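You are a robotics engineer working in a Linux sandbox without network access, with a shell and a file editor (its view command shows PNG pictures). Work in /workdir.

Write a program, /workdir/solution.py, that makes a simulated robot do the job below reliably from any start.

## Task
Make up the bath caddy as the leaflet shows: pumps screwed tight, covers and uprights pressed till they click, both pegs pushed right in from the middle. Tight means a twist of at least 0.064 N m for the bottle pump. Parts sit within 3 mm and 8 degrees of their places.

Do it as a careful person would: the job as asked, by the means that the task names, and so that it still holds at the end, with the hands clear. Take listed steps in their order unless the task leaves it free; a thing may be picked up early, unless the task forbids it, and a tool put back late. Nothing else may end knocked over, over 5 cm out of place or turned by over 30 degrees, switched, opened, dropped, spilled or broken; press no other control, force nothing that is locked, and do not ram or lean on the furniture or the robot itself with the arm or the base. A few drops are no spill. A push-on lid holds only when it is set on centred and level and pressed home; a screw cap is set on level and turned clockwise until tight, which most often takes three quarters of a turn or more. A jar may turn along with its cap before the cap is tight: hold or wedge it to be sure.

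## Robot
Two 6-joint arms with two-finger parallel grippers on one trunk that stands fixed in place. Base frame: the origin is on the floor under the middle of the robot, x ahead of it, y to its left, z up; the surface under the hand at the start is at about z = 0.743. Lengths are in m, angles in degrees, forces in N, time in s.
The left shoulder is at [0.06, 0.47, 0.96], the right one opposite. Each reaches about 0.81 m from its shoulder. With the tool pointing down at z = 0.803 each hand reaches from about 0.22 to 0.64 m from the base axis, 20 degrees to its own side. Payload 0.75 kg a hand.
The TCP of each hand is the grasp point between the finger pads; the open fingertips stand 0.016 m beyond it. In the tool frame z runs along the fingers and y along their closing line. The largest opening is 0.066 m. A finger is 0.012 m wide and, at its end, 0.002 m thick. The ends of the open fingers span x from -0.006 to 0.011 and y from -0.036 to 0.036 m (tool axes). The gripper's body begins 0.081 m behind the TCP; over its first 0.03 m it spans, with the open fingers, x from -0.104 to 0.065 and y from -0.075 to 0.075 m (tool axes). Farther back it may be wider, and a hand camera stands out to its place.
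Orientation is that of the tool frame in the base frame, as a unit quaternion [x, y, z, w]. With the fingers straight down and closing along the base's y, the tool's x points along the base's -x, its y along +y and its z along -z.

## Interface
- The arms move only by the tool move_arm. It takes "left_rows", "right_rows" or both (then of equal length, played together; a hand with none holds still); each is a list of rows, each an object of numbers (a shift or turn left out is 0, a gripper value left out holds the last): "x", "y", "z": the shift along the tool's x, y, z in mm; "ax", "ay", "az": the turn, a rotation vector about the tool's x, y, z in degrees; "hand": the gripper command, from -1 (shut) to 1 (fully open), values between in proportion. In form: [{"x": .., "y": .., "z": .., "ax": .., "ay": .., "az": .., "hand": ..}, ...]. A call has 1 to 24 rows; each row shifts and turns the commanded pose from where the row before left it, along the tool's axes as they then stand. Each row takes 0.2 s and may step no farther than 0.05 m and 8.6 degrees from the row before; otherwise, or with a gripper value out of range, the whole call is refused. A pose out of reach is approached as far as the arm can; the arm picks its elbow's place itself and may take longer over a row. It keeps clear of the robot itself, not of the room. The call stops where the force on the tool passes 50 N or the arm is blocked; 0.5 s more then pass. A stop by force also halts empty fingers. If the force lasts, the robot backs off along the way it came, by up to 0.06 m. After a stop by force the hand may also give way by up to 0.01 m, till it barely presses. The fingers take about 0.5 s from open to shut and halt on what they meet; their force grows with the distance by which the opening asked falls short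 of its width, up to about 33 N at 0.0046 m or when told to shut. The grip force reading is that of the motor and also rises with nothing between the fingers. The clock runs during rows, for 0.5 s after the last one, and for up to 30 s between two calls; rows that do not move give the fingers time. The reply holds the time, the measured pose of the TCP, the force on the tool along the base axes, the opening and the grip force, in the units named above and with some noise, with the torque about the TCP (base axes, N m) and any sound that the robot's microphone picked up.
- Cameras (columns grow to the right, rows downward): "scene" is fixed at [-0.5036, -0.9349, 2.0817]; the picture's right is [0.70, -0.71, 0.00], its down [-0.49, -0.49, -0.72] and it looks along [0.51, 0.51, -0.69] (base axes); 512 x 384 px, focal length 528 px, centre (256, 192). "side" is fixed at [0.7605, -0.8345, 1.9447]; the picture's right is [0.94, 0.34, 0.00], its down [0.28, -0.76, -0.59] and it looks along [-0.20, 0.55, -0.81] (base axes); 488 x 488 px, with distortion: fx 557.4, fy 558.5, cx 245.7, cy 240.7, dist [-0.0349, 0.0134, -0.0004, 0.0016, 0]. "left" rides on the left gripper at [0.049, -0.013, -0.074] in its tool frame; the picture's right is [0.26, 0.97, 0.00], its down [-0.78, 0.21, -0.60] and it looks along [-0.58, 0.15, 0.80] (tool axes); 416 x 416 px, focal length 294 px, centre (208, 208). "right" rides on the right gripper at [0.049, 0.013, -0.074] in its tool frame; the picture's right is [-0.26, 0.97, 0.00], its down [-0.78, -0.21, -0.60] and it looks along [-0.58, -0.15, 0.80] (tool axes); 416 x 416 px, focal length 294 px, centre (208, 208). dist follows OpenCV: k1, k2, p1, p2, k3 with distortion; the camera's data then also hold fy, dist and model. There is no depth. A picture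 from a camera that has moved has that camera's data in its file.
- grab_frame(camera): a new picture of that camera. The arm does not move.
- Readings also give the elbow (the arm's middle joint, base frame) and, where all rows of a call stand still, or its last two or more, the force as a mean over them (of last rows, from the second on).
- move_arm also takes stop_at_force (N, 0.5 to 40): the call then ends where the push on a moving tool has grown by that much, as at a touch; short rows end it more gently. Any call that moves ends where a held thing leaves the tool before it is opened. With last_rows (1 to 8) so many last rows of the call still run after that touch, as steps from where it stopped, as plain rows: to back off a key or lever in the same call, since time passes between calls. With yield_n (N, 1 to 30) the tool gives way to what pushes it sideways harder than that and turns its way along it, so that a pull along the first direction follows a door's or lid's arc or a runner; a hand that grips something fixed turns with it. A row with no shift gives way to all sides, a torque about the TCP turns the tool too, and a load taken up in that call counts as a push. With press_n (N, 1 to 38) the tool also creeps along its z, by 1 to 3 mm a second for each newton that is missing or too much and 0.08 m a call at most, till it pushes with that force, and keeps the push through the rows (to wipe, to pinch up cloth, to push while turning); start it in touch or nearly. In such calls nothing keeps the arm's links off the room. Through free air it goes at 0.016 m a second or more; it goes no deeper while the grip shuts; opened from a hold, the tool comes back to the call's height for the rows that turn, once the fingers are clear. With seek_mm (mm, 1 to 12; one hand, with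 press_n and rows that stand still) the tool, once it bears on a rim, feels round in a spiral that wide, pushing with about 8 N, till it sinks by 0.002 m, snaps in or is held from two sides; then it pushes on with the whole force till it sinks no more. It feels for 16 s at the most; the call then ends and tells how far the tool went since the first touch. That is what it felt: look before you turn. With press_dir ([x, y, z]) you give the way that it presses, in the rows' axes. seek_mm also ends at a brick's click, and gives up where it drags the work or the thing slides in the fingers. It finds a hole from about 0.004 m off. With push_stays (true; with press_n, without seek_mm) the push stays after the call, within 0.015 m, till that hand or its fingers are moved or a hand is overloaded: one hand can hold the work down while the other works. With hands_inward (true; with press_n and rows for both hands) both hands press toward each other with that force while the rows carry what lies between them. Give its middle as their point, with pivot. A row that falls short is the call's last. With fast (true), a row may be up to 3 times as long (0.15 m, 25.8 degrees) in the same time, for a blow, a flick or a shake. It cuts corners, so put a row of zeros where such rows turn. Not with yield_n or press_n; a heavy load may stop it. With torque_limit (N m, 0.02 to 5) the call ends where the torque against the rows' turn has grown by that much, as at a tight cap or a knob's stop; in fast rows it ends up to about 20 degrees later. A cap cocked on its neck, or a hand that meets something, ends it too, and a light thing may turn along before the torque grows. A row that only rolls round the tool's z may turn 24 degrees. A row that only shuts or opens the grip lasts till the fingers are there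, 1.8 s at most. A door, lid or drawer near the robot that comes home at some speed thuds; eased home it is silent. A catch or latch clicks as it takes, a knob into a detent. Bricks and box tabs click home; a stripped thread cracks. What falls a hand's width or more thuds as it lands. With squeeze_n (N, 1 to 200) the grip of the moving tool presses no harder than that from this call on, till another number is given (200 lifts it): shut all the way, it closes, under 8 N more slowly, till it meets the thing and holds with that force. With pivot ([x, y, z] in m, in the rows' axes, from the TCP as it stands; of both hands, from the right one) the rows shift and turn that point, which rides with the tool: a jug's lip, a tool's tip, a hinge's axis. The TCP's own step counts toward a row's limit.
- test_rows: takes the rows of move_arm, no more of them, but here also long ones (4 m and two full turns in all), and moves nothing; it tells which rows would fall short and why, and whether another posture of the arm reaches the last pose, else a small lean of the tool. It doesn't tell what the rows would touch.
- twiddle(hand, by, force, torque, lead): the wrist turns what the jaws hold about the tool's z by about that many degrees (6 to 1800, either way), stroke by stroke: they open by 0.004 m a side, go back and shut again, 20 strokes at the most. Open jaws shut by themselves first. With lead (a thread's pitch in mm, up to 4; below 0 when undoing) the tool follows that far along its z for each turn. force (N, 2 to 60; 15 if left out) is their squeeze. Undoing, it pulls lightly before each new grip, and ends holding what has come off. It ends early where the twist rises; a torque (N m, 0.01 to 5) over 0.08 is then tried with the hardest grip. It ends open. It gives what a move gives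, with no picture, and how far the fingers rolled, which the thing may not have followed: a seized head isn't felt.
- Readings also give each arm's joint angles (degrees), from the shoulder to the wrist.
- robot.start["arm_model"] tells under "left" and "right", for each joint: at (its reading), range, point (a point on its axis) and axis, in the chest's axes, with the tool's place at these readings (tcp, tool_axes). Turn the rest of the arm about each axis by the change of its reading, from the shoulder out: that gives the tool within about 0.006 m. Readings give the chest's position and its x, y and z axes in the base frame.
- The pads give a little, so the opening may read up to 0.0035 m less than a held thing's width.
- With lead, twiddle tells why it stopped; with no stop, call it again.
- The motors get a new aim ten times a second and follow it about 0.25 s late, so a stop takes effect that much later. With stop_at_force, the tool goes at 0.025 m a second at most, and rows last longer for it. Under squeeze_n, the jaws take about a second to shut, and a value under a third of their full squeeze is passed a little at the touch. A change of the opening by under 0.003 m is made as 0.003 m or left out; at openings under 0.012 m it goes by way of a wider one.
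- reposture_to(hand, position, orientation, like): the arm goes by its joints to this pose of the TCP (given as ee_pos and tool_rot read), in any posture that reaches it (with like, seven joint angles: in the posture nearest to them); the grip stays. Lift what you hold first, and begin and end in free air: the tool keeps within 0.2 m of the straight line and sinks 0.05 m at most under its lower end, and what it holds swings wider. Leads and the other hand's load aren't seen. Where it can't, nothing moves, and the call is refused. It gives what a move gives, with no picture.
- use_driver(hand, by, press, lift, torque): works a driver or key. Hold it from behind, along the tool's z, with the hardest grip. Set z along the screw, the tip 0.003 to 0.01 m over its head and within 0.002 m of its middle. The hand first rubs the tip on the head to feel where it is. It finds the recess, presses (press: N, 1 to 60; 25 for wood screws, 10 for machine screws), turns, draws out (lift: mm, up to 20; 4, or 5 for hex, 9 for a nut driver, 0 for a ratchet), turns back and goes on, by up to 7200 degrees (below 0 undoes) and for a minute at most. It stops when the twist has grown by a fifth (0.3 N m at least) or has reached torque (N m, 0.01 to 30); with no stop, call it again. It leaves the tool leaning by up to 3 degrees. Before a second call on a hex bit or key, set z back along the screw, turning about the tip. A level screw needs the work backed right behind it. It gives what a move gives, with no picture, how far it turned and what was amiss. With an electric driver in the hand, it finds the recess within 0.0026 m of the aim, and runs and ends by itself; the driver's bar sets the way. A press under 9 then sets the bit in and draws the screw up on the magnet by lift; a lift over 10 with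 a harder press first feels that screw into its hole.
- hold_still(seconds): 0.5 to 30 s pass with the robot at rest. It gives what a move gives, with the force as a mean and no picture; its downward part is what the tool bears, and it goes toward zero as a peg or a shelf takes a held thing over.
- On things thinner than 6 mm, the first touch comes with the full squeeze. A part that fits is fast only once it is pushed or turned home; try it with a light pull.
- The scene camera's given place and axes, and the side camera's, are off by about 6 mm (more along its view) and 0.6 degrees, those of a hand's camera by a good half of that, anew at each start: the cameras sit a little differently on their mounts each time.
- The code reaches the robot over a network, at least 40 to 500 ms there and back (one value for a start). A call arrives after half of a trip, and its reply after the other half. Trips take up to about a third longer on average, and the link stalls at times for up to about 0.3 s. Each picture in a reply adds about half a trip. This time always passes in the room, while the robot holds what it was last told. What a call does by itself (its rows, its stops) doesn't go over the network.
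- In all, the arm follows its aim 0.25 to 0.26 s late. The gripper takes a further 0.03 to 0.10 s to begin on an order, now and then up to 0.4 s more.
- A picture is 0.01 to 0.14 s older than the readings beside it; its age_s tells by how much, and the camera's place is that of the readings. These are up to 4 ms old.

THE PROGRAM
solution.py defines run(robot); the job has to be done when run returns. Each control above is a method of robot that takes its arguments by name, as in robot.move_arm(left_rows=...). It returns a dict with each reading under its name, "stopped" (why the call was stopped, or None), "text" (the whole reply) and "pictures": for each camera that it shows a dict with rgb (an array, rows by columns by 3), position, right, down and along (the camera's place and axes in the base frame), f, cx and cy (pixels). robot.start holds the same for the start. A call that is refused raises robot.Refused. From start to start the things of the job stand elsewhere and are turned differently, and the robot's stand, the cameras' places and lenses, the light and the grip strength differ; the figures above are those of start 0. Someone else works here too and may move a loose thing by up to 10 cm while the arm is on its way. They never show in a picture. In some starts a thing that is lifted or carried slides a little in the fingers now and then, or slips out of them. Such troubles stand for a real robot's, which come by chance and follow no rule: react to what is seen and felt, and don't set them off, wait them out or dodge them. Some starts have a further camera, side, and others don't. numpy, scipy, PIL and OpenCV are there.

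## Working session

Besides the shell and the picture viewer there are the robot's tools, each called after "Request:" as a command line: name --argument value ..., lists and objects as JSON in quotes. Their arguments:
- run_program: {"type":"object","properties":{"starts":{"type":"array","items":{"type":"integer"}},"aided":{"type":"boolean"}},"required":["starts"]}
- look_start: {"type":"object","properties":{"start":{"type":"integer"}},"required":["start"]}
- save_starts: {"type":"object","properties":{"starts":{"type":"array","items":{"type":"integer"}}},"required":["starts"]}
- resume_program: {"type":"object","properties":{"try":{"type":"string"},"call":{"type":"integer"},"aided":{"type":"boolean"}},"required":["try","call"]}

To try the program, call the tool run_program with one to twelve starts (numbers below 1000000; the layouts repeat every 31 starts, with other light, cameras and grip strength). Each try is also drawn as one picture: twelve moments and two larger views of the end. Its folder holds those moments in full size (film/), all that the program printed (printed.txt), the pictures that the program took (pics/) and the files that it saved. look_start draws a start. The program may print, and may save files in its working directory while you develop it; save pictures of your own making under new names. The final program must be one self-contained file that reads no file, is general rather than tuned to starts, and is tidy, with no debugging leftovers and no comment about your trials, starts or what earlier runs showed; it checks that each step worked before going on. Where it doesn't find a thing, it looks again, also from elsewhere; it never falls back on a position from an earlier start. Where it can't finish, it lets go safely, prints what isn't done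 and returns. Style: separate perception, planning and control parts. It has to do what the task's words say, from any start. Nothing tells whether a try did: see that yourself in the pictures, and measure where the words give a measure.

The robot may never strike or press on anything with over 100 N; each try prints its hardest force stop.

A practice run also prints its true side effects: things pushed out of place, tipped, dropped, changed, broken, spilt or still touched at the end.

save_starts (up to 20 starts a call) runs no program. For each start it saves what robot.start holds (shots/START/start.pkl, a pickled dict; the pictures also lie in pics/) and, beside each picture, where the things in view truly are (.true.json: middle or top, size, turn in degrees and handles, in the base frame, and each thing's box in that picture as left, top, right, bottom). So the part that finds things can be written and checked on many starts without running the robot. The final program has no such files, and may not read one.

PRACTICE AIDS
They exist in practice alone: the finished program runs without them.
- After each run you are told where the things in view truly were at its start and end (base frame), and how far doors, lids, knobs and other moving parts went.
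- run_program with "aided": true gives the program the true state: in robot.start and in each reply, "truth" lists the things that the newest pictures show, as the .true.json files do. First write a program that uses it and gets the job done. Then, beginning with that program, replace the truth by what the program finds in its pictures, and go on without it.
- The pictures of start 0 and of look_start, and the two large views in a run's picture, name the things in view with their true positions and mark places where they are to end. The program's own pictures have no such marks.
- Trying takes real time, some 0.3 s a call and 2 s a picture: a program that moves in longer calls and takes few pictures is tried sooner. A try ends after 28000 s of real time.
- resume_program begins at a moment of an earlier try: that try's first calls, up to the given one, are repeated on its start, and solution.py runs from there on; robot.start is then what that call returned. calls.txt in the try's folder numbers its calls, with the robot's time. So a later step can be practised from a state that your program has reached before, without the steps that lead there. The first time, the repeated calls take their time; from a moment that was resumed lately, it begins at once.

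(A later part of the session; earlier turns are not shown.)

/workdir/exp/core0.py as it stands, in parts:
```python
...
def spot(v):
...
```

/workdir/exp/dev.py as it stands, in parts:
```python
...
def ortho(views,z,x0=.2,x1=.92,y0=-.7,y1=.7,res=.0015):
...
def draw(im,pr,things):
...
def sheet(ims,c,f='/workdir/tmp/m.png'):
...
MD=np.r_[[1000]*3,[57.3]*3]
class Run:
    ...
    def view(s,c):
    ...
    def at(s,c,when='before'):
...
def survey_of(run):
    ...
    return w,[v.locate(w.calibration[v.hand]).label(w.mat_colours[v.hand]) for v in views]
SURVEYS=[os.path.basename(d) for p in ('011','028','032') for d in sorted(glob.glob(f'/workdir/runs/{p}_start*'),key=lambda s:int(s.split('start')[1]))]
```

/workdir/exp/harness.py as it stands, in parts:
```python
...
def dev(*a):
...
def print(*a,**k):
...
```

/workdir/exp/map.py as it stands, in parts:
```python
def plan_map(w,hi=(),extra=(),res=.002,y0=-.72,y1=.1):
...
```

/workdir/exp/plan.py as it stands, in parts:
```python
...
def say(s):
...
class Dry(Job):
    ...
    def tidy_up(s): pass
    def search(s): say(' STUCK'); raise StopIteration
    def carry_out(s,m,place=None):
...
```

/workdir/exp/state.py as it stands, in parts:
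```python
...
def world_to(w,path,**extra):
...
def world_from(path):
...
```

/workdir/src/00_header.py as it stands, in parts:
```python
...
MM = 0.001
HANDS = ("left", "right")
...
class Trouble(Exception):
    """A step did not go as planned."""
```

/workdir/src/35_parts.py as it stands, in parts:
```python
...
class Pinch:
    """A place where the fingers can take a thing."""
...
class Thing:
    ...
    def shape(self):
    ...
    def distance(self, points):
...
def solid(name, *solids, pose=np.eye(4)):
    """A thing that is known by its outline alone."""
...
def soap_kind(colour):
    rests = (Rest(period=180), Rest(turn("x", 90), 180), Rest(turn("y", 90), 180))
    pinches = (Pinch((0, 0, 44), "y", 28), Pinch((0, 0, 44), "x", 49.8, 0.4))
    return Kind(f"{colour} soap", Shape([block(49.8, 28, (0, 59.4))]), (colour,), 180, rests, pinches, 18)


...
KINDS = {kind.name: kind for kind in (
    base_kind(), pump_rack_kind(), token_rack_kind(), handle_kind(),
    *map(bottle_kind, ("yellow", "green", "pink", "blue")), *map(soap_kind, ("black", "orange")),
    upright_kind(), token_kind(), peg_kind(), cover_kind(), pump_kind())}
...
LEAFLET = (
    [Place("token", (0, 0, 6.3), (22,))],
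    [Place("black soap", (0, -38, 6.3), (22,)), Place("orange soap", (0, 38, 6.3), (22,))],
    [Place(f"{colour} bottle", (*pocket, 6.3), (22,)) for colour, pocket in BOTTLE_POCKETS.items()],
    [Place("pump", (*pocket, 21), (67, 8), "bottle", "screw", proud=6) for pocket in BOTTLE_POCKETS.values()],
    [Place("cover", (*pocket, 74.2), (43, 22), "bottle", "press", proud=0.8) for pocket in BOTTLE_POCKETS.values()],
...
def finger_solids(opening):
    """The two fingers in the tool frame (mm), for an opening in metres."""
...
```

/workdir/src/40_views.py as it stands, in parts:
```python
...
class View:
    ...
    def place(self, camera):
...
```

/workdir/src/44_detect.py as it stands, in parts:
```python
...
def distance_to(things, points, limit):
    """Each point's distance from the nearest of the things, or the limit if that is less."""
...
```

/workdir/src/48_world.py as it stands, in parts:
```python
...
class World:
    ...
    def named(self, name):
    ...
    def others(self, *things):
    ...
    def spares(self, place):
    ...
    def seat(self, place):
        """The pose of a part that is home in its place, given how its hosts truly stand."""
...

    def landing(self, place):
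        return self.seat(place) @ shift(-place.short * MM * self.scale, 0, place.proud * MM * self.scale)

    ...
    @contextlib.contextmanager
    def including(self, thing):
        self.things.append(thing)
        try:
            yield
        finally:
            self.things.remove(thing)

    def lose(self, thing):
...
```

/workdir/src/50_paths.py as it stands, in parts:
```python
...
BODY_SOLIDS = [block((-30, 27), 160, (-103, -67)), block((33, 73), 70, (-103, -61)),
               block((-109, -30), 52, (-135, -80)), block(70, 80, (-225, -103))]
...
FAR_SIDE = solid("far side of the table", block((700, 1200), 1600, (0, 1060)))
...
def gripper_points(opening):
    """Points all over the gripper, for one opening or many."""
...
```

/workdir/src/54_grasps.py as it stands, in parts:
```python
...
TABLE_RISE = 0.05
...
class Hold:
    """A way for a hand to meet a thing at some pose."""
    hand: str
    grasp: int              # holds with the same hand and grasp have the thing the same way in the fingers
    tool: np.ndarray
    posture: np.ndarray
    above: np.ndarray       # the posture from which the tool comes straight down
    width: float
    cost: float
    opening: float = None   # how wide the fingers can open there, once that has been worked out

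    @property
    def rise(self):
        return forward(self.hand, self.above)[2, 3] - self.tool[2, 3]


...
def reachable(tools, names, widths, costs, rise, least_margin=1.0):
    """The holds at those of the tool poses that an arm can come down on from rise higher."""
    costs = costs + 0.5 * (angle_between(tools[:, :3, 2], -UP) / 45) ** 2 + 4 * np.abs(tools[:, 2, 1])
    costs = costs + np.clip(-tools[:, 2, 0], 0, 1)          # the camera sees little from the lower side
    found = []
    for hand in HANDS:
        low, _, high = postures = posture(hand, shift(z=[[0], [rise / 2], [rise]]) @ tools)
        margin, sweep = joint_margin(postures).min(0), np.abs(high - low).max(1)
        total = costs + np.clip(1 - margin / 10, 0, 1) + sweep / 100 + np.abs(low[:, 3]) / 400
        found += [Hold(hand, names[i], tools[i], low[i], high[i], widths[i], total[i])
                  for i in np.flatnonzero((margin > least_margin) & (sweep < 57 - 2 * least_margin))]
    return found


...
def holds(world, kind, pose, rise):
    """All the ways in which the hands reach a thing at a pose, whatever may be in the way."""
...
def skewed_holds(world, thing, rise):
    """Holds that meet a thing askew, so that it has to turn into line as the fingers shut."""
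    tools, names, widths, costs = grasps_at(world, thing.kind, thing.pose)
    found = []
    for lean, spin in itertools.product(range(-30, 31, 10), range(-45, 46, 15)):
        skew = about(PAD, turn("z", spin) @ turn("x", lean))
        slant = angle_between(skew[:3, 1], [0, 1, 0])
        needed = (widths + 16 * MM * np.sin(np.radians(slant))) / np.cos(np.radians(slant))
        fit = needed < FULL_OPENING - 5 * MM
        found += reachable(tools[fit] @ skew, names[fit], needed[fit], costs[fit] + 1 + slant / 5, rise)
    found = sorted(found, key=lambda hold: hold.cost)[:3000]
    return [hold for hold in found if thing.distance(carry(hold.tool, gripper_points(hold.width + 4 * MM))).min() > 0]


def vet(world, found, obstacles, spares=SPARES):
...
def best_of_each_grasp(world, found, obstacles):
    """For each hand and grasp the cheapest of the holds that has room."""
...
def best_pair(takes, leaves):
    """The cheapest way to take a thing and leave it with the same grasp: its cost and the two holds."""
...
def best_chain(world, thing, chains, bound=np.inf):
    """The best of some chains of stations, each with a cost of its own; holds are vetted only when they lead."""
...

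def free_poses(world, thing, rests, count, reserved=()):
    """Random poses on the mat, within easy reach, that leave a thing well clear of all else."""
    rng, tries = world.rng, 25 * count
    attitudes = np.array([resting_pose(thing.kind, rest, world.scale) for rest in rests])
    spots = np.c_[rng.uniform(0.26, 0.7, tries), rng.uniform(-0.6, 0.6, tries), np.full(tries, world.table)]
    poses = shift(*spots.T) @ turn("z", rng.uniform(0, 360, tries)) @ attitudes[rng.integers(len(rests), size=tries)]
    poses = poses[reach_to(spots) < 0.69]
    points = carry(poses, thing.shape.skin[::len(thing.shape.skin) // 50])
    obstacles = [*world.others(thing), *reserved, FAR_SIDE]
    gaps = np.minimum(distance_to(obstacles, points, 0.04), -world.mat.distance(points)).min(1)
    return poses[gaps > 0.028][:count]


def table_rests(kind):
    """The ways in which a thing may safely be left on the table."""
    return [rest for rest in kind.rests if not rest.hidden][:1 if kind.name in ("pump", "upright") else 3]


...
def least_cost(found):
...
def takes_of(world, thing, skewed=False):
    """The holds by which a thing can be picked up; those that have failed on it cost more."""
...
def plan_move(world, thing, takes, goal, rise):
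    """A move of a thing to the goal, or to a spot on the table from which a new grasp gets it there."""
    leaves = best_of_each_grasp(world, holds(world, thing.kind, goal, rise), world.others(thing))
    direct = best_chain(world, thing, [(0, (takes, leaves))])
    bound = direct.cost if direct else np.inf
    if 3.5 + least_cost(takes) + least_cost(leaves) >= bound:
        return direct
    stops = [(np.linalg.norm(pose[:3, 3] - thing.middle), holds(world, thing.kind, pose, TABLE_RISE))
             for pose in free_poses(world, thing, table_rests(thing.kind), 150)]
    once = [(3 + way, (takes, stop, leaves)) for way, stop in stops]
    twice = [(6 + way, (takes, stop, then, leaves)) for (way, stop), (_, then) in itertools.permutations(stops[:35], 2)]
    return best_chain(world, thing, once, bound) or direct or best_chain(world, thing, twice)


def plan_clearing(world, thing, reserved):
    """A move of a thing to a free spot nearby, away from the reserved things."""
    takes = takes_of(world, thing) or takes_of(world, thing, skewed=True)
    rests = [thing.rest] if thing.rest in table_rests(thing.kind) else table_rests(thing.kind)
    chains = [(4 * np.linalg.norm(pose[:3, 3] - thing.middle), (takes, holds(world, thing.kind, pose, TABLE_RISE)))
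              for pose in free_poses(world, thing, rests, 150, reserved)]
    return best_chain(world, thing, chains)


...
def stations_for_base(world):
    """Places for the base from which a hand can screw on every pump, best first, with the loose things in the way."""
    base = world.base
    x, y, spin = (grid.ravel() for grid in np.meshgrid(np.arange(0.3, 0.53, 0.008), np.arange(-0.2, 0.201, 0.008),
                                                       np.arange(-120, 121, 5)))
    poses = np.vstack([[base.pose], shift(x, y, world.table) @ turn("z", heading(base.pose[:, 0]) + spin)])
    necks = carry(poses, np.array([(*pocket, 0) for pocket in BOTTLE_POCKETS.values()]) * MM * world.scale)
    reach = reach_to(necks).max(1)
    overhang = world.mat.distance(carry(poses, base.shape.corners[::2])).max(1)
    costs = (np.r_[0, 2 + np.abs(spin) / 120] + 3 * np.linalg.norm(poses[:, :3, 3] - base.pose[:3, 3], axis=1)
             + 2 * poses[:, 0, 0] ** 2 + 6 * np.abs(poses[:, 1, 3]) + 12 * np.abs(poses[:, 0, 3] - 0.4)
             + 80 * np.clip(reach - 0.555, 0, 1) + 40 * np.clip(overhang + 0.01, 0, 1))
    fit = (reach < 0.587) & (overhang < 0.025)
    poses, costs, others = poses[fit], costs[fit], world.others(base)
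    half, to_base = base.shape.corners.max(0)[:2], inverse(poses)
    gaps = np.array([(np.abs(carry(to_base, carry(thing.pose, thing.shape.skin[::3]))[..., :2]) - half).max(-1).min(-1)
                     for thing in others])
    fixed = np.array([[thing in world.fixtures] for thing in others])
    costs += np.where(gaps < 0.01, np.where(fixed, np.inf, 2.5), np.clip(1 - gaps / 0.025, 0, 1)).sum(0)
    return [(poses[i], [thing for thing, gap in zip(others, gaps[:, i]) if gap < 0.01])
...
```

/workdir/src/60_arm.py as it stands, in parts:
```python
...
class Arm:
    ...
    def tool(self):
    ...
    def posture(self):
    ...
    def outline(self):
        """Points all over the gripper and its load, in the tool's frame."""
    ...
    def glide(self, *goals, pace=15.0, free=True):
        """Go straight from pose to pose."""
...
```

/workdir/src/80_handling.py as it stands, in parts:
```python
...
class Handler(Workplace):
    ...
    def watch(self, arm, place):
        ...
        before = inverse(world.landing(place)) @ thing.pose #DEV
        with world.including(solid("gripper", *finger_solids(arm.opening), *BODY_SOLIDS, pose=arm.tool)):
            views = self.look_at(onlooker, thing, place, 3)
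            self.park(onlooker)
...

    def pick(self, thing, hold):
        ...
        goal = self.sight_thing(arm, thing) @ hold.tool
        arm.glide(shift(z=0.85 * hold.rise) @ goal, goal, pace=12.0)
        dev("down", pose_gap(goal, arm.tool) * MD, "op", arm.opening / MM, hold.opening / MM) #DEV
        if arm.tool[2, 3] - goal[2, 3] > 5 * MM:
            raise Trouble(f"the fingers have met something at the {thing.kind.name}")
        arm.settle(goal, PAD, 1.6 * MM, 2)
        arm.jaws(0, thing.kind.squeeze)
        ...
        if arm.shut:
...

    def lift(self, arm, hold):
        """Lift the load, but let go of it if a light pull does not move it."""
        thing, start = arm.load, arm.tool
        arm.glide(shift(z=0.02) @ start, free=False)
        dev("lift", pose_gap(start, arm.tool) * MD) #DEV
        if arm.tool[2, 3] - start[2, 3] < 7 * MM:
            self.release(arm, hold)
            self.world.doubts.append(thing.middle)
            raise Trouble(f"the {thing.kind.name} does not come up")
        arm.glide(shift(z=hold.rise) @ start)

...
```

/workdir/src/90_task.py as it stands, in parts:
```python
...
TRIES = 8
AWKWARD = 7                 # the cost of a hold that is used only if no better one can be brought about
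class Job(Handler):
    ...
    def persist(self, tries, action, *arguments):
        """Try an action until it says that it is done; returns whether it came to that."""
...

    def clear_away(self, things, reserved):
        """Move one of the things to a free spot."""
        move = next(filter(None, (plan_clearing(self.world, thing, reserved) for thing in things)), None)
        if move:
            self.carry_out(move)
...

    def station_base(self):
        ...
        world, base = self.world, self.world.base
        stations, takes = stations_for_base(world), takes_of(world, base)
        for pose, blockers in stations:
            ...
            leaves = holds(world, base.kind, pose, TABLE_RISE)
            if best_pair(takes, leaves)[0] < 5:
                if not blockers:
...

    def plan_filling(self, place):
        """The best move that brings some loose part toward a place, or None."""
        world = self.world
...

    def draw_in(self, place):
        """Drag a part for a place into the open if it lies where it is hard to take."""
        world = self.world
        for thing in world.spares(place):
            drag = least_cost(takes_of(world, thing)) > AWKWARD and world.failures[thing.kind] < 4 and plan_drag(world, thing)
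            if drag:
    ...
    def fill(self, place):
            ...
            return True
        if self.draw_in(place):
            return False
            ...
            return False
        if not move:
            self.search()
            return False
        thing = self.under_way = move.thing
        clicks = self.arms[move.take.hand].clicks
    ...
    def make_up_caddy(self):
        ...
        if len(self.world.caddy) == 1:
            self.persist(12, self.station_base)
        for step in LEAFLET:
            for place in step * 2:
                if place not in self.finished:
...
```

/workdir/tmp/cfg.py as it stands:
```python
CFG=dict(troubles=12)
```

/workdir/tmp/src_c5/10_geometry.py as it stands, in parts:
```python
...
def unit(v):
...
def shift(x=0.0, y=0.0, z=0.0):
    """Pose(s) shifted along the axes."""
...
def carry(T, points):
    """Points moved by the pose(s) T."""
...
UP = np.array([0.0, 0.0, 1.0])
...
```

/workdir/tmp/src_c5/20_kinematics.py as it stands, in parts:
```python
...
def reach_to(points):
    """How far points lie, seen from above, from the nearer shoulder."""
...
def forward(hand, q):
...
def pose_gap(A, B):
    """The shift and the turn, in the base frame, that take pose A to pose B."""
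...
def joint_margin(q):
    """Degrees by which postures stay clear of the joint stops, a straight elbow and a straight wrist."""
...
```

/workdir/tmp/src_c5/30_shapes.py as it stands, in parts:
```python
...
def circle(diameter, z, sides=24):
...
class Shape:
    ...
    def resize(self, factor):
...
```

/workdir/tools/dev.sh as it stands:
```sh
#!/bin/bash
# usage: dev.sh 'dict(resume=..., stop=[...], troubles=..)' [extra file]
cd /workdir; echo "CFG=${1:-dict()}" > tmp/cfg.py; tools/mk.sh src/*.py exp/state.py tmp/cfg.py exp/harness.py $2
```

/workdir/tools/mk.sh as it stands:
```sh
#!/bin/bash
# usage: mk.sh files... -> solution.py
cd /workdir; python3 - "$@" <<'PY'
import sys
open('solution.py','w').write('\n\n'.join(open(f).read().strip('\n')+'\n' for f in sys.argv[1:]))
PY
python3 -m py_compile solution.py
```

View /workdir/tmp/m.png

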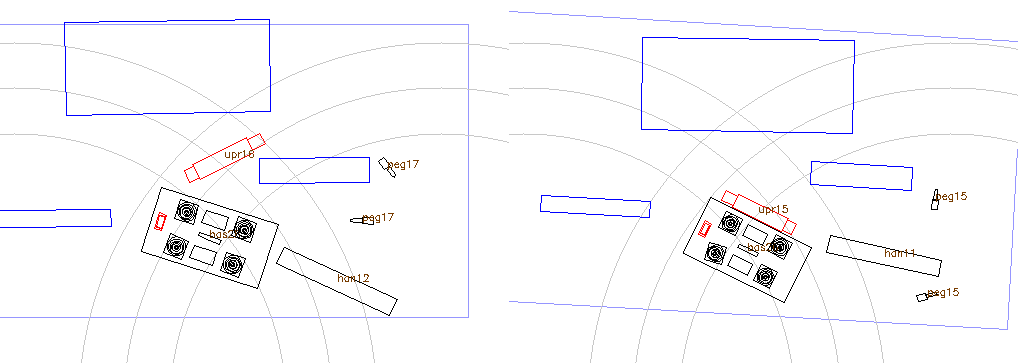

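```bash
cd /workdir && export OMP_NUM_THREADS=1 && grep -m1 " lack " runs/036_start23/log.txt; tools/lg 036_start23 932 1076 "MOVE|TROUBLE|sight|caddy|>>|inspect" | head -30; cat > exp/om.py <<'E'
# om.py RUN... : top-down mosaic of the survey with the stored world
exec(open('/workdir/exp/dev.py').read())
ims=[]
for r in sys.argv[1:]:
    w,views=survey_of(r); im,pr=ortho(views,w.table+.012,res=.002); draw(im,pr,w.things); ims.append(im)
sheet(ims,min(2,len(ims)))
E
python exp/om.py 036_start23
```

```text
112 216s bas96 lea0 pum96 tok91 han92 yel82 gre71 pin80 blu62 bla79 ora90 upr84 upr82 tok80 peg83 peg82 cov93 cov89 cov82 cov84 pum66 pum54 pum50 pum56 k 0.97 lack []
932 caddy 0.75 226 [-0.1 -0.1 0.1 -0 -0 -0.1]
932 inspect 0.83 [0.7 0.3] [0.6 0.1 0.1]
934 sight upright 0.86 [2 0.2]
972 MOVE upright right 173 final cost 2.34 6.51 at [654.3 -323.9 738.3] tilt 15.0 q [6 54 66 15 51 123]
974 sight upright 0.87 [0.7 0.2]
988    >> the left wrist leant on something, up to 7 N
990 caddy 0.15 593
990 TROUBLE the caddy is not where it was
1028 MOVE upright right 173 final cost 2.06 6.23 at [316.3 -221.8 738.3] tilt 15.0 q [27 25 127 32 29 73]
1030 sight upright 0.88 [1 0.1]
1049 caddy 0.53 457 [-0.1 0.5 -0.2 0.6 0 -0.1]
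1060 inspect False [0 0] [0 0 1.3]
1067 caddy 0.71 417 [-2.8 -2.8 0.4 -0.2 -0.2 0.3]
1067 inspect more 0.60 [0.1 2.6] [1.2 -0.9 1.5]
1071 caddy 0.79 274 [0.3 0.1 -0.7 -0.1 -0 -0.1]
1073    >> heard: snap
1076 caddy 0.79 267 [0.3 -0.2 -0 -0 0 -0.2]
1076 inspect 0.91 [0.5 0.3] [0.2 -0.1 0.3]
1076 TROUBLE search
```

View /workdir/tmp/m.png

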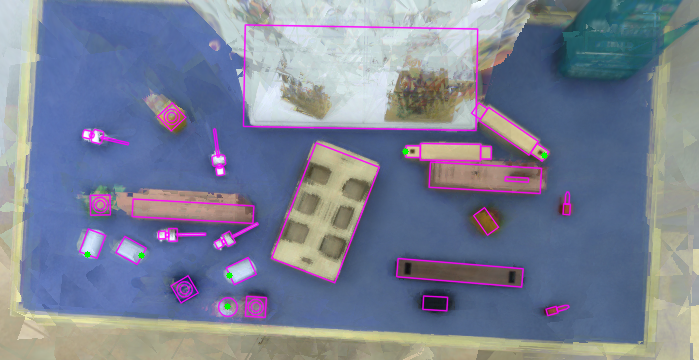

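```bash
cd /workdir && export OMP_NUM_THREADS=1 && tools/lg 036_start23 932 1000 | tail -n +4 | head -24; cat > tmp/t.py <<'E'
exec(open('/workdir/exp/dev.py').read()); exec(open('/workdir/exp/map.py').read())
R=Run('036_start23'); last=None
for c,e in R.S.items():
    s=[(tuple((p[:2,3]*1000).round().tolist()),round(float(sc),2)) for n,p,r,pl,sc,_ in e['before'] if n=='upright' and pl is None]
    k=[tuple(np.round(np.array(x[0])/20)) for x in s]
    if k!=last and c>900 and e['load'] is None: print(c,s)
    last=k
vs=[R.view(c) for c in R.S if 1076<c<=1140]; R.at(max(c for c in R.S if c<1146)); w=R.w
im,pr=ortho(vs,w.table+.012,res=.002); draw(im,pr,w.things); sheet([im],1)
E
python tmp/t.py
```

```text
932 ===== left upright cpu 153 real 1939
932 DRAG upright right tilt 12.1 [614.3 -199.4 763.2] [-96 72 0 -0 0 -0]
934 sight upright 0.86 [2 0.2]
935 dragged [3.4 0.5 0.1 0.5 -0.7 0]
939 dragged [-8.8 18.6 -0.2 1.5 -0.5 1.5]
972 MOVE upright right 173 final cost 2.34 6.51 at [654.3 -323.9 738.3] tilt 15.0 q [6 54 66 15 51 123]
974 sight upright 0.87 [0.7 0.2]
975 down [-0.2 0.5 0.3 0.2 0.2 0.1] op 42.0 41.8
976 shut [1.3 -0.3 0.2 -0 -0.3 0.1] op 31.8 32.8
977 lift [1 -0.4 20.3 -0.1 -0.2 -0.2]
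980 load 0.90 [0.1 0.2 0.8 0.1 -0.1 -0.4] op 31.8
983 load 0.89 [-0.4 -0.2 1.3 0.1 -5.6 0.1] op 31.8
983 unshown 0
988    >> the left wrist leant on something, up to 7 N
990 caddy 0.15 593
990 TROUBLE the caddy is not where it was
993 load 0.92 [0.2 0.1 -0.3 -0.1 -17 -0.1] op 31.8
994 put [-1.1 2.1 0 0.4 0.1 0.2]
944 [((517.0, -214.0), 0.84), ((703.0, -253.0), 0.82)]
959 [((703.0, -254.0), 0.79), ((539.0, -162.0), 0.79)]
985 [((473.0, 105.0), 0.79), ((538.0, -162.0), 0.85)]
1015 [((293.0, -139.0), 0.79), ((447.0, -125.0), 0.34)]
1071 [((447.0, -125.0), 0.34)]
```

View /workdir/tmp/m.png

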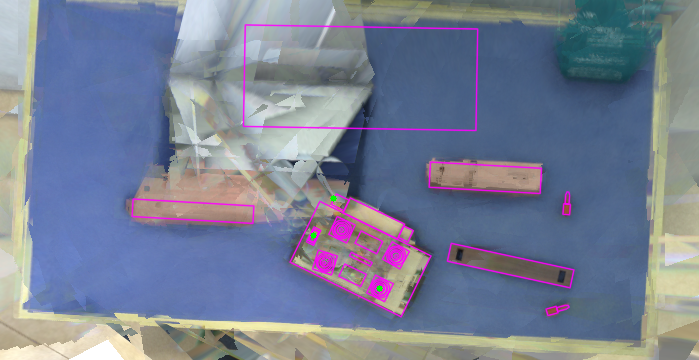

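```bash
cd /workdir && ls runs/036_start23/film; python - <<'E'
import cv2,glob,numpy as np
f=sorted(glob.glob('/workdir/runs/036_start23/film/*.png')); ims=[cv2.imread(x) for x in f]; print([i.shape for i in ims][-4:])
cv2.imwrite('/workdir/tmp/m.png',np.hstack([cv2.resize(ims[i],(640,480)) for i in (6,7)]))
E
```

```text
00_0s.png
01_86s.png
02_148s.png
03_353s.png
04_544s.png
05_930s.png
06_1147s.png
07_1568s.png
08_1933s.png
09_2640s.png
10_3095s.png
11_3534s.png
[(400, 640, 3), (400, 640, 3), (400, 640, 3), (400, 640, 3)]
```

View /workdir/tmp/m.png

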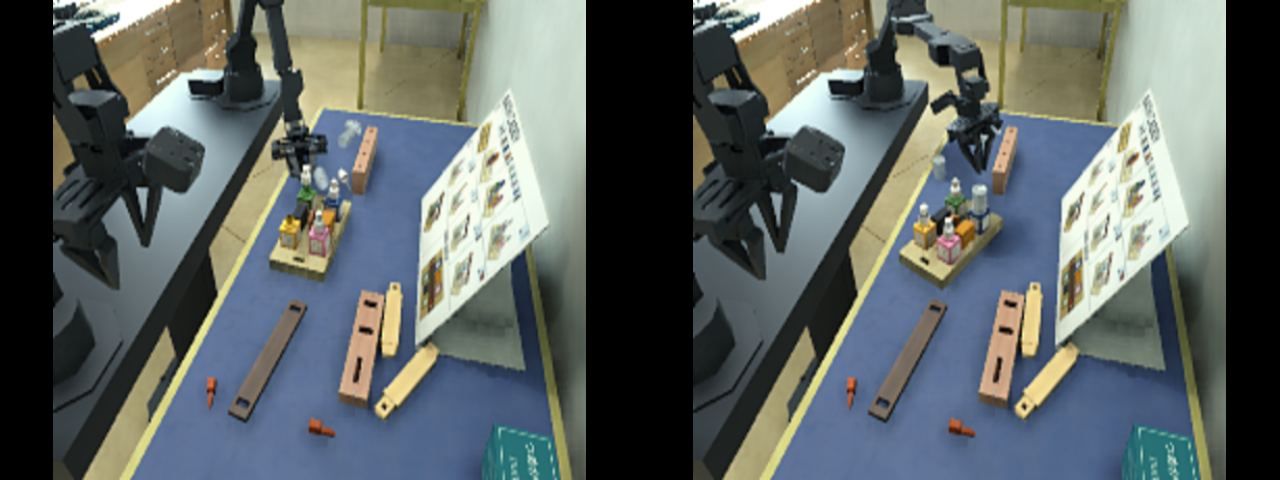

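```bash
cd /workdir && cat > tools/film <<'E'
#!/usr/bin/env python3
# film RUN i j k... -> tmp/m.png
import cv2,glob,sys,numpy as np
f=sorted(glob.glob(f'/workdir/runs/{sys.argv[1]}/film/*.png'))
print([x.split('/')[-1] for x in f])
cv2.imwrite('/workdir/tmp/m.png',np.hstack([cv2.imread(f[int(i)])[:,53:587] for i in sys.argv[2:]]))
E
chmod +x tools/film; tools/film 036_start23 8 9 11 >/dev/null; tools/lg 036_start23 640 674 | tail -22
```

```text
642 grip [-0.4 0 0.5 -0.1 -0.1 0] 23.4
649 twist 0.13 [3.9 5.7 14.1] 0.00
650 stroke 319.6 638.9 False False [-1 0.4 -2.4] 23.4
656 grip [-1.3 -1.3 -1.3 -0.3 0.3 -0.1] 23.8
659    >> stopped in row 4 (right hand): the torque grew by the amount asked
660 twist 0.01 [-4.8 -7 0] 0.00
661 stroke 68.1 707.0 True False [-2.6 -0.4 -1.8] 23.8
667 grip [-0.4 -0.8 -1.7 -0.3 0.2 0.1] 23.4
669    >> stopped in row 4 (right hand): the torque grew by the amount asked
670 twist 0.11 [-4.1 -6 0.7] 0.00
671 stroke 6.26 713.3 True True [-0.7 -0.7 -1.5] 23.4
674 caddy 0.42 227
674 TROUBLE the caddy is not where it was
```

View /workdir/tmp/m.png

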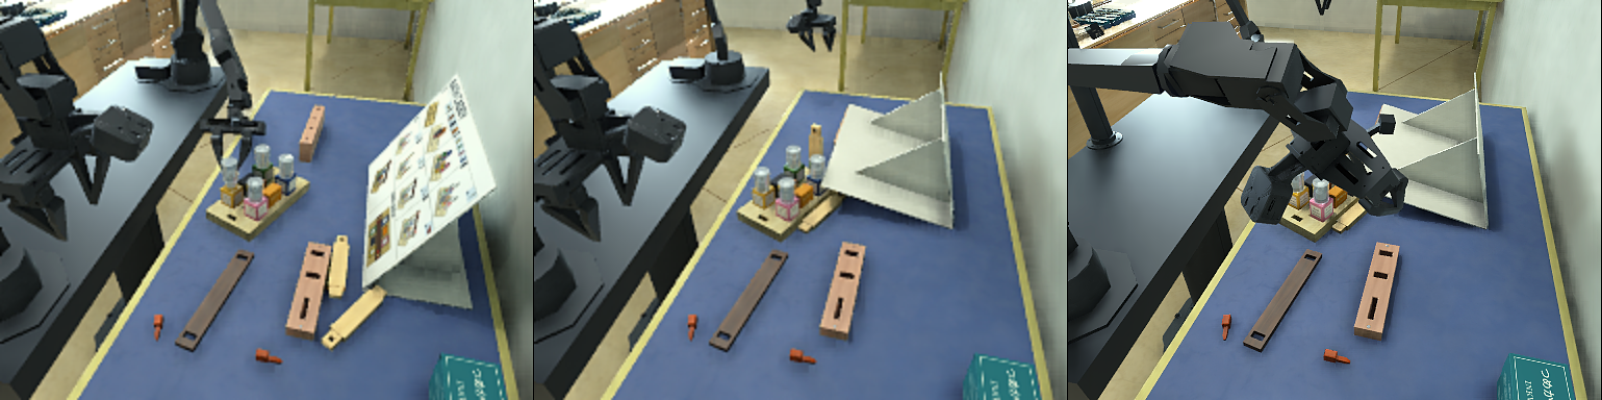

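```bash
cd /workdir && export OMP_NUM_THREADS=1 && tools/ed <<'E'
rep('src/54_grasps.py','''    above: np.ndarray       # the posture from which the tool comes straight down
''','''    above: np.ndarray       # the posture from which the tool comes down in a straight line
''','''    def rise(self):
        return forward(self.hand, self.above)[2, 3] - self.tool[2, 3]
''','''    def way_up(self):
        return (forward(self.hand, self.above) - self.tool)[:3, 3]
''','''    found = []
    for hand in HANDS:
        low, _, high = postures = posture(hand, shift(z=[[0], [rise / 2], [rise]]) @ tools)
''','''    ways = UP - tools[:, :3, 1] * tools[:, 2:3, 1] * (np.abs(tools[:, 2:3, 1]) > 0.15)     # up along the pads' faces
    stages = np.array([shift(*(height * ways / ways[:, 2:]).T) @ tools for height in (0, rise / 2, rise)])
    found = []
    for hand in HANDS:
        low, _, high = postures = posture(hand, stages)
''','''def plan_clearing(world, thing, reserved):
    """A move of a thing to a free spot nearby, away from the reserved things."""
    takes = takes_of(world, thing) or takes_of(world, thing, skewed=True)
    rests = [thing.rest] if thing.rest in table_rests(thing.kind) else table_rests(thing.kind)
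    chains = [(4 * np.linalg.norm(pose[:3, 3] - thing.middle), (takes, holds(world, thing.kind, pose, TABLE_RISE)))
              for pose in free_poses(world, thing, rests, 150, reserved)]
    return best_chain(world, thing, chains)
''','''def plan_clearing(world, thing, coming):
    """A move of a thing to a free spot nearby, where some coming things will leave room to take it again."""
    takes = takes_of(world, thing) or takes_of(world, thing, skewed=True)
    rests = [thing.rest] if thing.rest in table_rests(thing.kind) else table_rests(thing.kind)
    with world.supposing(coming):
        chains = [(4 * np.linalg.norm(pose[:3, 3] - thing.middle), (takes, holds(world, thing.kind, pose, TABLE_RISE)))
                  for pose in free_poses(world, thing, rests, 150)]
        return best_chain(world, thing, chains)


def will_be_hemmed_in(world, thing):
    """Whether a part lies so near the base that it will be hard to take once its turn has come."""
    if world.base.distance(thing.middle) > 0.17:
        return False
    with world.supposing(gone=world.loose):
        cost = least_cost(takes_of(world, thing))
        with world.supposing(world.parts_before(thing)):
            return least_cost(takes_of(world, thing)) >= max(5.0, cost + 2)


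def plan_sidestep(world, arm):
    """The level shift, mostly none, that gets an arm's load out from under the leaflet before it is lifted."""
    thing, leaflet = arm.load, world.named("leaflet")
    shadow = carry(thing.pose, thing.shape.skin) * [1, 1, 0] + (world.table + MM) * UP
    if distance_to(leaflet, shadow, 0.01).min() > 0.006:
        return np.zeros(3)
    steps = np.vstack([circle(2 * length, 0, 24) for length in np.arange(0.01, 0.08, 0.01)])
    covered = np.mean(0.01 - distance_to(leaflet, steps[:, None] + shadow, 0.01), 1)
    gaps = distance_to(world.others(thing, *leaflet), steps[:, None] + carry(arm.tool, arm.outline()), 0.003).min(1)
    beyond_reach = joint_margin(posture(arm.hand, shift(*steps.T) @ arm.tool)) < -2
    return steps[np.argmin(np.linalg.norm(steps, axis=1) + 3 * np.sqrt(covered) - 10 * gaps + beyond_reach)]
''','def free_poses(world, thing, rests, count, reserved=()):','def free_poses(world, thing, rests, count):','''    obstacles = [*world.others(thing), *reserved, FAR_SIDE]
''','''    obstacles = [*world.others(thing), FAR_SIDE]
''')
rep('src/48_world.py','''    def including(self, thing):
        self.things.append(thing)
        try:
            yield
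        finally:
            self.things.remove(thing)
''','''    def supposing(self, added=(), gone=()):
        """For a while, have some things added to the scene and others gone."""
        things, self.things = self.things, [*self.others(*gone), *added]
        try:
            yield
        finally:
            self.things = things
''','''    def landing(self, place):
''','''    def parts_before(self, thing):
        """The parts, in their seats, that the leaflet puts in before a thing."""
        places = itertools.takewhile(lambda place: place.part != thing.kind.name, itertools.chain(*LEAFLET))
        return [Thing(KINDS[place.part], self.seat(place)) for place in places]

    def landing(self, place):
''')
s=open('src/80_handling.py').read()
s=s.replace('with world.including(solid("gripper", *finger_solids(arm.opening), *BODY_SOLIDS, pose=arm.tool)):','with world.supposing([solid("gripper", *finger_solids(arm.opening), *BODY_SOLIDS, pose=arm.tool)]):')
s=s.replace('shift(z=hold.rise)','shift(*hold.way_up)')
open('src/80_handling.py','w').write(s)
rep('src/80_handling.py','''        arm.glide(shift(z=0.85 * hold.rise) @ goal, goal, pace=12.0)
        dev("down", pose_gap(goal, arm.tool) * MD, "op", arm.opening / MM, hold.opening / MM) #DEV
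        if arm.tool[2, 3] - goal[2, 3] > 5 * MM:
            raise Trouble(f"the fingers have met something at the {thing.kind.name}")
''','''        for stage in shift(*np.outer(hold.way_up, (0.72, 0.36, 0))) @ goal:
            arm.glide(stage, pace=12.0)
            if arm.tool[2, 3] - stage[2, 3] > 5 * MM:
                dev("met", pose_gap(stage, arm.tool) * MD, pose_gap(goal, arm.tool) * MD) #DEV
                raise Trouble(f"the fingers have met something at the {thing.kind.name}")
        dev("down", pose_gap(goal, arm.tool) * MD, "op", arm.opening / MM, hold.opening / MM) #DEV
''','''        thing, start = arm.load, arm.tool
        arm.glide(shift(z=0.02) @ start, free=False)
        dev("lift", pose_gap(start, arm.tool) * MD) #DEV
        if arm.tool[2, 3] - start[2, 3] < 7 * MM:
''','''        thing, sidestep = arm.load, plan_sidestep(self.world, arm)
        start = shift(*sidestep) @ arm.tool
        if sidestep.any():
            dev("SIDESTEP", sidestep / MM) #DEV
            arm.glide(*shift(z=3 * MM) @ [arm.tool, start], pace=8.0, free=False)
        arm.glide(shift(*0.02 * unit(hold.way_up)) @ start, free=False)
        dev("lift", pose_gap(start, arm.tool) * MD) #DEV
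        if arm.tool[2, 3] - start[2, 3] < 7 * MM and thing is not self.world.base:
''')
rep('src/90_task.py','''    def clear_away(self, things, reserved):
        """Move one of the things to a free spot."""
        move = next(filter(None, (plan_clearing(self.world, thing, reserved) for thing in things)), None)
''','''    def clear_away(self, things, coming):
        """Move one of the things to a spot that the coming ones leave free."""
        move = next(filter(None, (plan_clearing(self.world, thing, coming) for thing in things)), None)
''','''    def plan_filling(self, place):
''','''    def fetch_early(self):
        """One move toward having no part where the filled caddy would hem it in; True once there is none."""
        world = self.world
        return not any(self.draw_in([thing]) or self.clear_away([thing], world.parts_before(thing))
                       for thing in world.loose if will_be_hemmed_in(world, thing))

    def plan_filling(self, place):
''','''    def draw_in(self, place):
        """Drag a part for a place into the open if it lies where it is hard to take."""
        world = self.world
        for thing in world.spares(place):
''','''    def draw_in(self, things):
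        """Drag one of the things into the open if it lies where it is hard to take."""
        world = self.world
        for thing in things:
''','if self.draw_in(place):','if self.draw_in(world.spares(place)):','''            self.persist(12, self.station_base)
''','''            self.persist(12, self.station_base)
            self.persist(TRIES, self.fetch_early)
''')
E
grep -n "\.rise\b" src/*.py | grep -v "place.rise"; cat > tools/plans <<'E'
#!/bin/bash
cd /workdir; export OMP_NUM_THREADS=1; printf "%s\n" "$@" | xargs -P2 -n1 python exp/plan.py 2>&1 | sed -E 's/ (tok|soa|bot|pum|cov|upr|han|peg):[LR][0-9]+(\/[0-9]+)?( |$)/ /g; s/ (tok|soa|bot|pum|cov|upr|han|peg):[LR][0-9]+(\/[0-9]+)?( |$)/ /g' | cut -c1-260
E
chmod +x tools/plans; sed -i "s/('011','028','032')/('011','028','032','036')/" exp/dev.py; tools/plans 036_start2{3,4,5,6,7,8} 011_start{0,1,2,3,4,5,6,7,8,9,10} 028_start1{1,2,3,4,5,6} 032_start{17,18,19,20,21,22}
```

```text
036_start23: sur [handle]R0 [base]L15 bot:L0 pum:L14:L31 pum:L16(1/6):L46 pum:L20(3/7) pum:L31(6/8) cov:L15 upr DRAG(upright 27):R30(2/12):R15(2/6) peg:R0:R30 t32
036_start24: sur [handle]R0 [base]L0 bot:L30 pum:L15 pum:L34(3/8) pum:L34(6/14):L46 cov:L0 upr:R15(1/9):R30 peg:R30 t32
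036_start26: sur [base]L30 bot:L0 pum:L1 pum:L20(4/10):L31 cov:L30 upr DRAG(upright 22):R45 peg:R15 t32
036_start25: sur [base]L0 [upright]L30(6/11) soa:R47(11/14) bot:L0 pum:L16(5/12):L31 pum [cover]L0:L34(7/10) pum:L31(7/15):L46 cov:R21 upr:L0(2/6) peg:R15 t45
036_start27: sur [orange soap]R0 [base]L30 bot:L0 pum:L6:L31 pum:L14(5/13):L46 cov:L0:L45 upr:R15 t33
036_start28: sur [handle]R0 [base]R15 bot:L45 bot:L15:R30 bot:L15:R45 pum:L8(2/10):R46 pum:L21(5/8) pum:L15(5/14):L46 cov:L45:R30 upr:L45(6/17):R30(4/14):L15/20 upr:L0(1/9):R45 t36
011_start0: sur [base]R0 bot:L0 pum:L4:L31 pum:L29(6/12):L46 cov:L30 upr:R30(2/12):R15(3/12):R45 peg:R0 t33
011_start1: sur [base]L15 bot:L15 pum:L22 pum:L34(4/7) cov:L45 upr:R15(3/13):R30 peg:R0 t27
011_start2: sur [handle]R0 [base]R15 bot:L45 pum:L36 pum:L60(2/12):R34 pum:L12(3/8):L46 cov:L0:R15 upr DRAG(upright 28):R30(3/11):R15/10 upr:L0(1/8):R30 t32
011_start3: sur [base]R30 bot:L45(4/7) bot:L0:R30 bot:L30:R30 pum:L75(4/14):R48(5/7)/180 pum:L20(3/9):L31 pum:L16(6/17):L31 cov:L0:R15 upr:R15(7/18):R45/20 peg:R30 t30
011_start5: sur [base]R0 bot:L30 bot:L60(5/11) bot:L30(1/8):R30 pum:L15(4/12):L46 pum:L44(6/22):R31 cov:L0(0/6):L30 cov:L45:R30 peg:R0 t28
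011_start4: sur [peg]R0 [base]R30 DRAG(upright 19) [peg]R0 bot:L0:R30 bot:L15:R0 bot:L15:R0 pum:L45(2/9):R31 pum:L18(4/12):R16 cov:L15:R30 peg:R0/10 t40
011_start7: sur [base]L15 DRAG(upright 19) [upright]L15(5/11) bot:L0 pum:L15:L31 pum:L8(1/6):L46 cov:L45 upr:R30 t29
011_start6: sur !there is no room for the base within reach soa STUCK(0.72,-0.12,0.77) bot:R60(3/6) bot:L0(0/6):R30 bot:L60(6/10) bot:L15:R15 pum:L1(0/6):L46 !the hand does not get there pum:L60(3/10):R16 !the hand does not get there pum:L13(5/12):L31 !the han
011_start9: sur [base]L15 bot:L0 pum:L31 pum:L29(5/15):L46 cov:L45 upr:R30(3/13):R15 peg:R0 t26
011_start8: sur [black soap]R0 [base]L15 soa:R36(8/9) bot [green bottle]L15:L61(8/12) pum:L29(0/6):L31 cov:L45 upr DRAG(upright 35):R15(2/13):R15 peg:R0(0/6):R30 t40
011_start10: sur [base]R45 bot:L0 pum:L35 pum:L3(1/7):L46 cov:L47 han:R15 t30
028_start11: sur [pink bottle]L0 [black soap]R0 [base]R15 bot:L0 pum:L5:L31 pum:L20(4/12):L46 cov:L47 peg:R30 t36
028_start12: sur [base]L15 bot:L15 pum:L1 cov:L15 upr:R30 peg:R0 t25
028_start13: sur bot:L15 bot:L0:R0 pum:L43 pum:R48(6/8)/100 cov:L0:L45 cov:L45:R15 upr:R30(2/13):R0 peg:R0 t27
028_start14: sur [base]L15 bot:L15 bot:L45(3/7) pum STUCK cov:L15 upr DRAG(upright 13):L45 upr:R0(5/10) peg:R0:R30 t23
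028_start16: sur [base]R0 bot:L0 pum:L15:L31 pum:L29(4/10):L46 cov:L0:L45 upr:R30(3/13):R15 peg:R0 t31
028_start15: sur [base]R15 soa:R45(2/6) bot:L60(5/12):R15 bot:R60(5/9) pum [pump]L20(6/11):L20(5/20):L16(0/14):R34(6/9) pum:L30(7/13):L46 cov:L0:R30 upr DRAG(upright 39):R30/10 peg:R15 t50
032_start17: sur [handle]R0 [base]L45 soa:L45(2/9):L15 bot:L15 pum STUCK cov:L15 upr DRAG(upright 56):R30 peg:R0:R30 t18
032_start18: sur [base]L0 tok:R45(3/6) bot:L15 pum:L8 pum:L29(3/9):R31 pum:L13(5/12):L16 cov:L0 upr:R60(4/13):R60 upr STUCK(0.35,-0.10,0.75) han:R0(1/9):L15 peg:R15(0/7):L0 peg:R0:L0/50 t34
032_start19: sur bot:L15 pum:L46 pum:L1:L46 cov:R15 cov:L0:R30 upr STUCK(0.74,-0.36,0.76) t30
032_start21: sur [orange soap]R0 [base]L15 soa:R31(5/8) bot:L30 pum:L29(2/9):L46 pum:L30(4/10):L46 cov:L47 upr DRAG(upright 28):R15(3/7) peg:R15 t34
032_start20: sur [base]R15 bot:L30 bot:L45(1/8):R30 bot:L45(1/7):R30 pum [cover]L0:R25(7/14):R46 pum:L1(3/11):L46 pum:L31(6/14):R16 cov:L0:R30 cov:L0:R30 peg:R0 t45
032_start22: sur [base]L15 [upright]L45(6/12) bot:L0 pum:L19 pum:L33(4/10):L46 pum:L29(4/10):L46 pum:L24(7/15):L46 cov:L0:L45 upr:L30 peg:R0:R15 t33
```

```bash
cd /workdir && export OMP_NUM_THREADS=1 && python exp/om.py 032_start18 011_start6
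```

```text
(no output)
```

View /workdir/tmp/m.png

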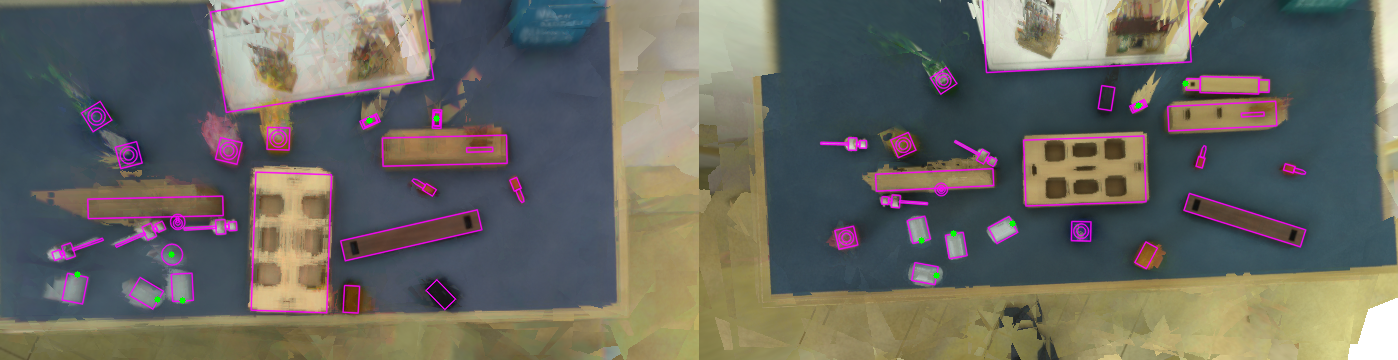

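```bash
cd /workdir && export OMP_NUM_THREADS=1 && tools/ed <<'E'
rep('exp/plan.py',"def search(s): say(' STUCK'); raise StopIteration","def search(s): say(' STUCK'); world_to(w,f'/workdir/tmp/stuck_{run_}.pkl'); raise StopIteration")
E
tools/plans 032_start18 011_start6 >/dev/null; cat > tmp/t.py <<'E'
exec(open('/workdir/exp/dev.py').read()); exec(open('/workdir/exp/map.py').read())
ims=[]
for f,p in [('032_start18',LEAFLET[5][1]),('011_start6',LEAFLET[1][0])]:
    w=world_from(f'/workdir/tmp/stuck_{f}.pkl')
    H=holds(w,KINDS[p.part],w.landing(p),p.rise(w.scale)); print('leaves',len(H),least_cost(H))
    for t in w.spares(p):
        L=best_of_each_grasp(w,H,w.others(t)); T=takes_of(w,t); S=skewed_holds(w,t,.05)
        print(len(L),least_cost(L),{h.hand for h in L},'takes',len(T),least_cost(T),{h.hand for h in T},'holds',len(holds(w,t.kind,t.pose,.05)),'skew',len(S),least_cost(S))
    ims.append(plan_map(w,w.named(p.part),y0=-.62,y1=.5,res=.0022))
print(least_cost(takes_of(w,w.base)),len(stations_for_base(w)))
sheet(ims,2)
E
python tmp/t.py
```

```text
leaves 22 0.4829582599472763
16 0.4829582599472763 {'right', 'left'} takes 89 0.7618708475234235 {'right', 'left'} holds 256 skew 2796 1.16123987318926
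leaves 44 0.3385732777992659
20 0.6710343912152108 {'right'} takes 0 inf set() holds 0 skew 0 inf
inf 1500
```

View /workdir/tmp/m.png

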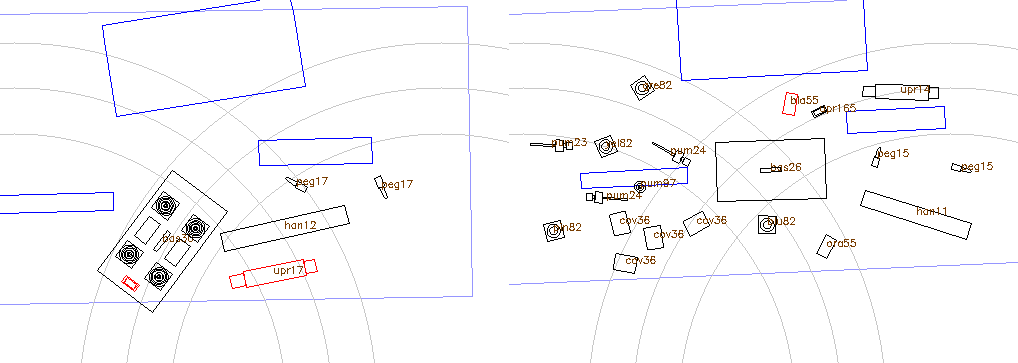

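```bash
cd /workdir && export OMP_NUM_THREADS=1 && tools/ed <<'E'
rep('src/54_grasps.py','''    overhang = world.mat''','''    wrist_reach = reach_to(carry(poses, [[-0.24, 0, 0], [0.24, 0, 0]])).max(1)      # the uprights come from the ends
    overhang = world.mat''','''             + 80 * np.clip(reach - 0.555, 0, 1) + 40 * np.clip(overhang + 0.01, 0, 1))
''','''             + np.dot([80, 40, 40], np.clip([reach - 0.555, wrist_reach - 0.56, overhang + 0.01], 0, 1)))
''','''    return [hold for hold in found if thing.distance(carry(hold.tool, gripper_points(hold.width + 4 * MM))).min() > 0]
''','''    return [hold for hold in found
            if thing is world.base or thing.distance(carry(hold.tool, gripper_points(hold.width + 4 * MM))).min() > 0]
''','''def table_rests(kind):
    """The ways in which a thing may safely be left on the table."""
    return [rest for rest in kind.rests if not rest.hidden][:1 if kind.name in ("pump", "upright") else 3]
''','''def table_rests(thing):
    """The ways in which a thing may safely be left on the table."""
    rests = [rest for rest in thing.kind.rests if not rest.hidden]
    if thing.kind.name in ("pump", "upright"):
        return rests[:1] + [rest for rest in rests[1:] if rest is thing.rest and rest.firm]
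    return rests
''','free_poses(world, thing, table_rests(thing.kind), 150)','free_poses(world, thing, table_rests(thing), 150)','''[thing.rest] if thing.rest in table_rests(thing.kind) else table_rests(thing.kind)''','''[thing.rest] if thing.rest in table_rests(thing) else table_rests(thing)''')
rep('src/35_parts.py','''    pinches = (Pinch((0, 0, 44), "y", 28), Pinch((0, 0, 44), "x", 49.8, 0.4))
''','''    pinches = (*(Pinch((x, 0, 44), "y", 28, abs(x) / 8) for x in (0, -16, 16)), Pinch((0, 0, 44), "x", 49.8, 0.4))
''')
rep('src/90_task.py','stations_for_base(world), takes_of(world, base)','stations_for_base(world), takes_of(world, base) or takes_of(world, base, skewed=True)','if best_pair(takes, leaves)[0] < 5:','if best_pair(takes, leaves)[0] < least_cost(takes) + 4:',
'''    def draw_in(self, things):
        """Drag one of the things into the open if it lies where it is hard to take."""
''','''    def draw_in(self, things, bearable=AWKWARD):
        """Drag one of the things into the open if taking it where it lies costs more than is bearable."""
''','> AWKWARD and world.failures','> bearable and world.failures','''        if not move:
            self.search()
''','''        if not move:
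            if not self.draw_in(world.spares(place), 0):
                self.search()
''')
E
tools/plans 032_start18 011_start6 032_start19 028_start13 036_start26 036_start27
```

```text
032_start18: sur [handle]R0 [orange soap]L0 [base]L0 bot:L15 pum:L48 pum:L29(3/10):L46 pum:L32(4/7) cov:L0:L45 upr:R48(7/8) t28
011_start6: sur [blue bottle]R0 [cover]L0 [base]R31 soa:R53(14/19) bot:L60(6/10) pum:L13(5/13):L46 pum:L16(9/19):L46 cov:L45 upr DRAG(upright 40):R45 peg:R0 t30
032_start19: sur bot:L15 pum:L46 pum:L1:L46 cov:R15 cov:L0:R30 upr:R30(6/14):R45 t29
028_start13: sur [pink bottle]L0 [base]R0 bot:L15 bot:L30(0/6):R15 pum:L60(3/7) pum:R34(5/8) cov:L45(1/6):R15 upr:R30(2/12):R0 peg:R0 t33
036_start26: sur [base]L30 bot:L0 pum:L1 pum:L20(4/10):L31 cov:L30 upr DRAG(upright 22):R45 peg:R15 t33
036_start27: sur [orange soap]R0 [base]L30 bot:L0 pum:L6:L31 pum:L14(5/13):L46 cov:L0:L45 upr:R15 t31
```

```bash
cd /workdir && tools/dev.sh 'dict(troubles=12)'
```

```text
(no output)
```

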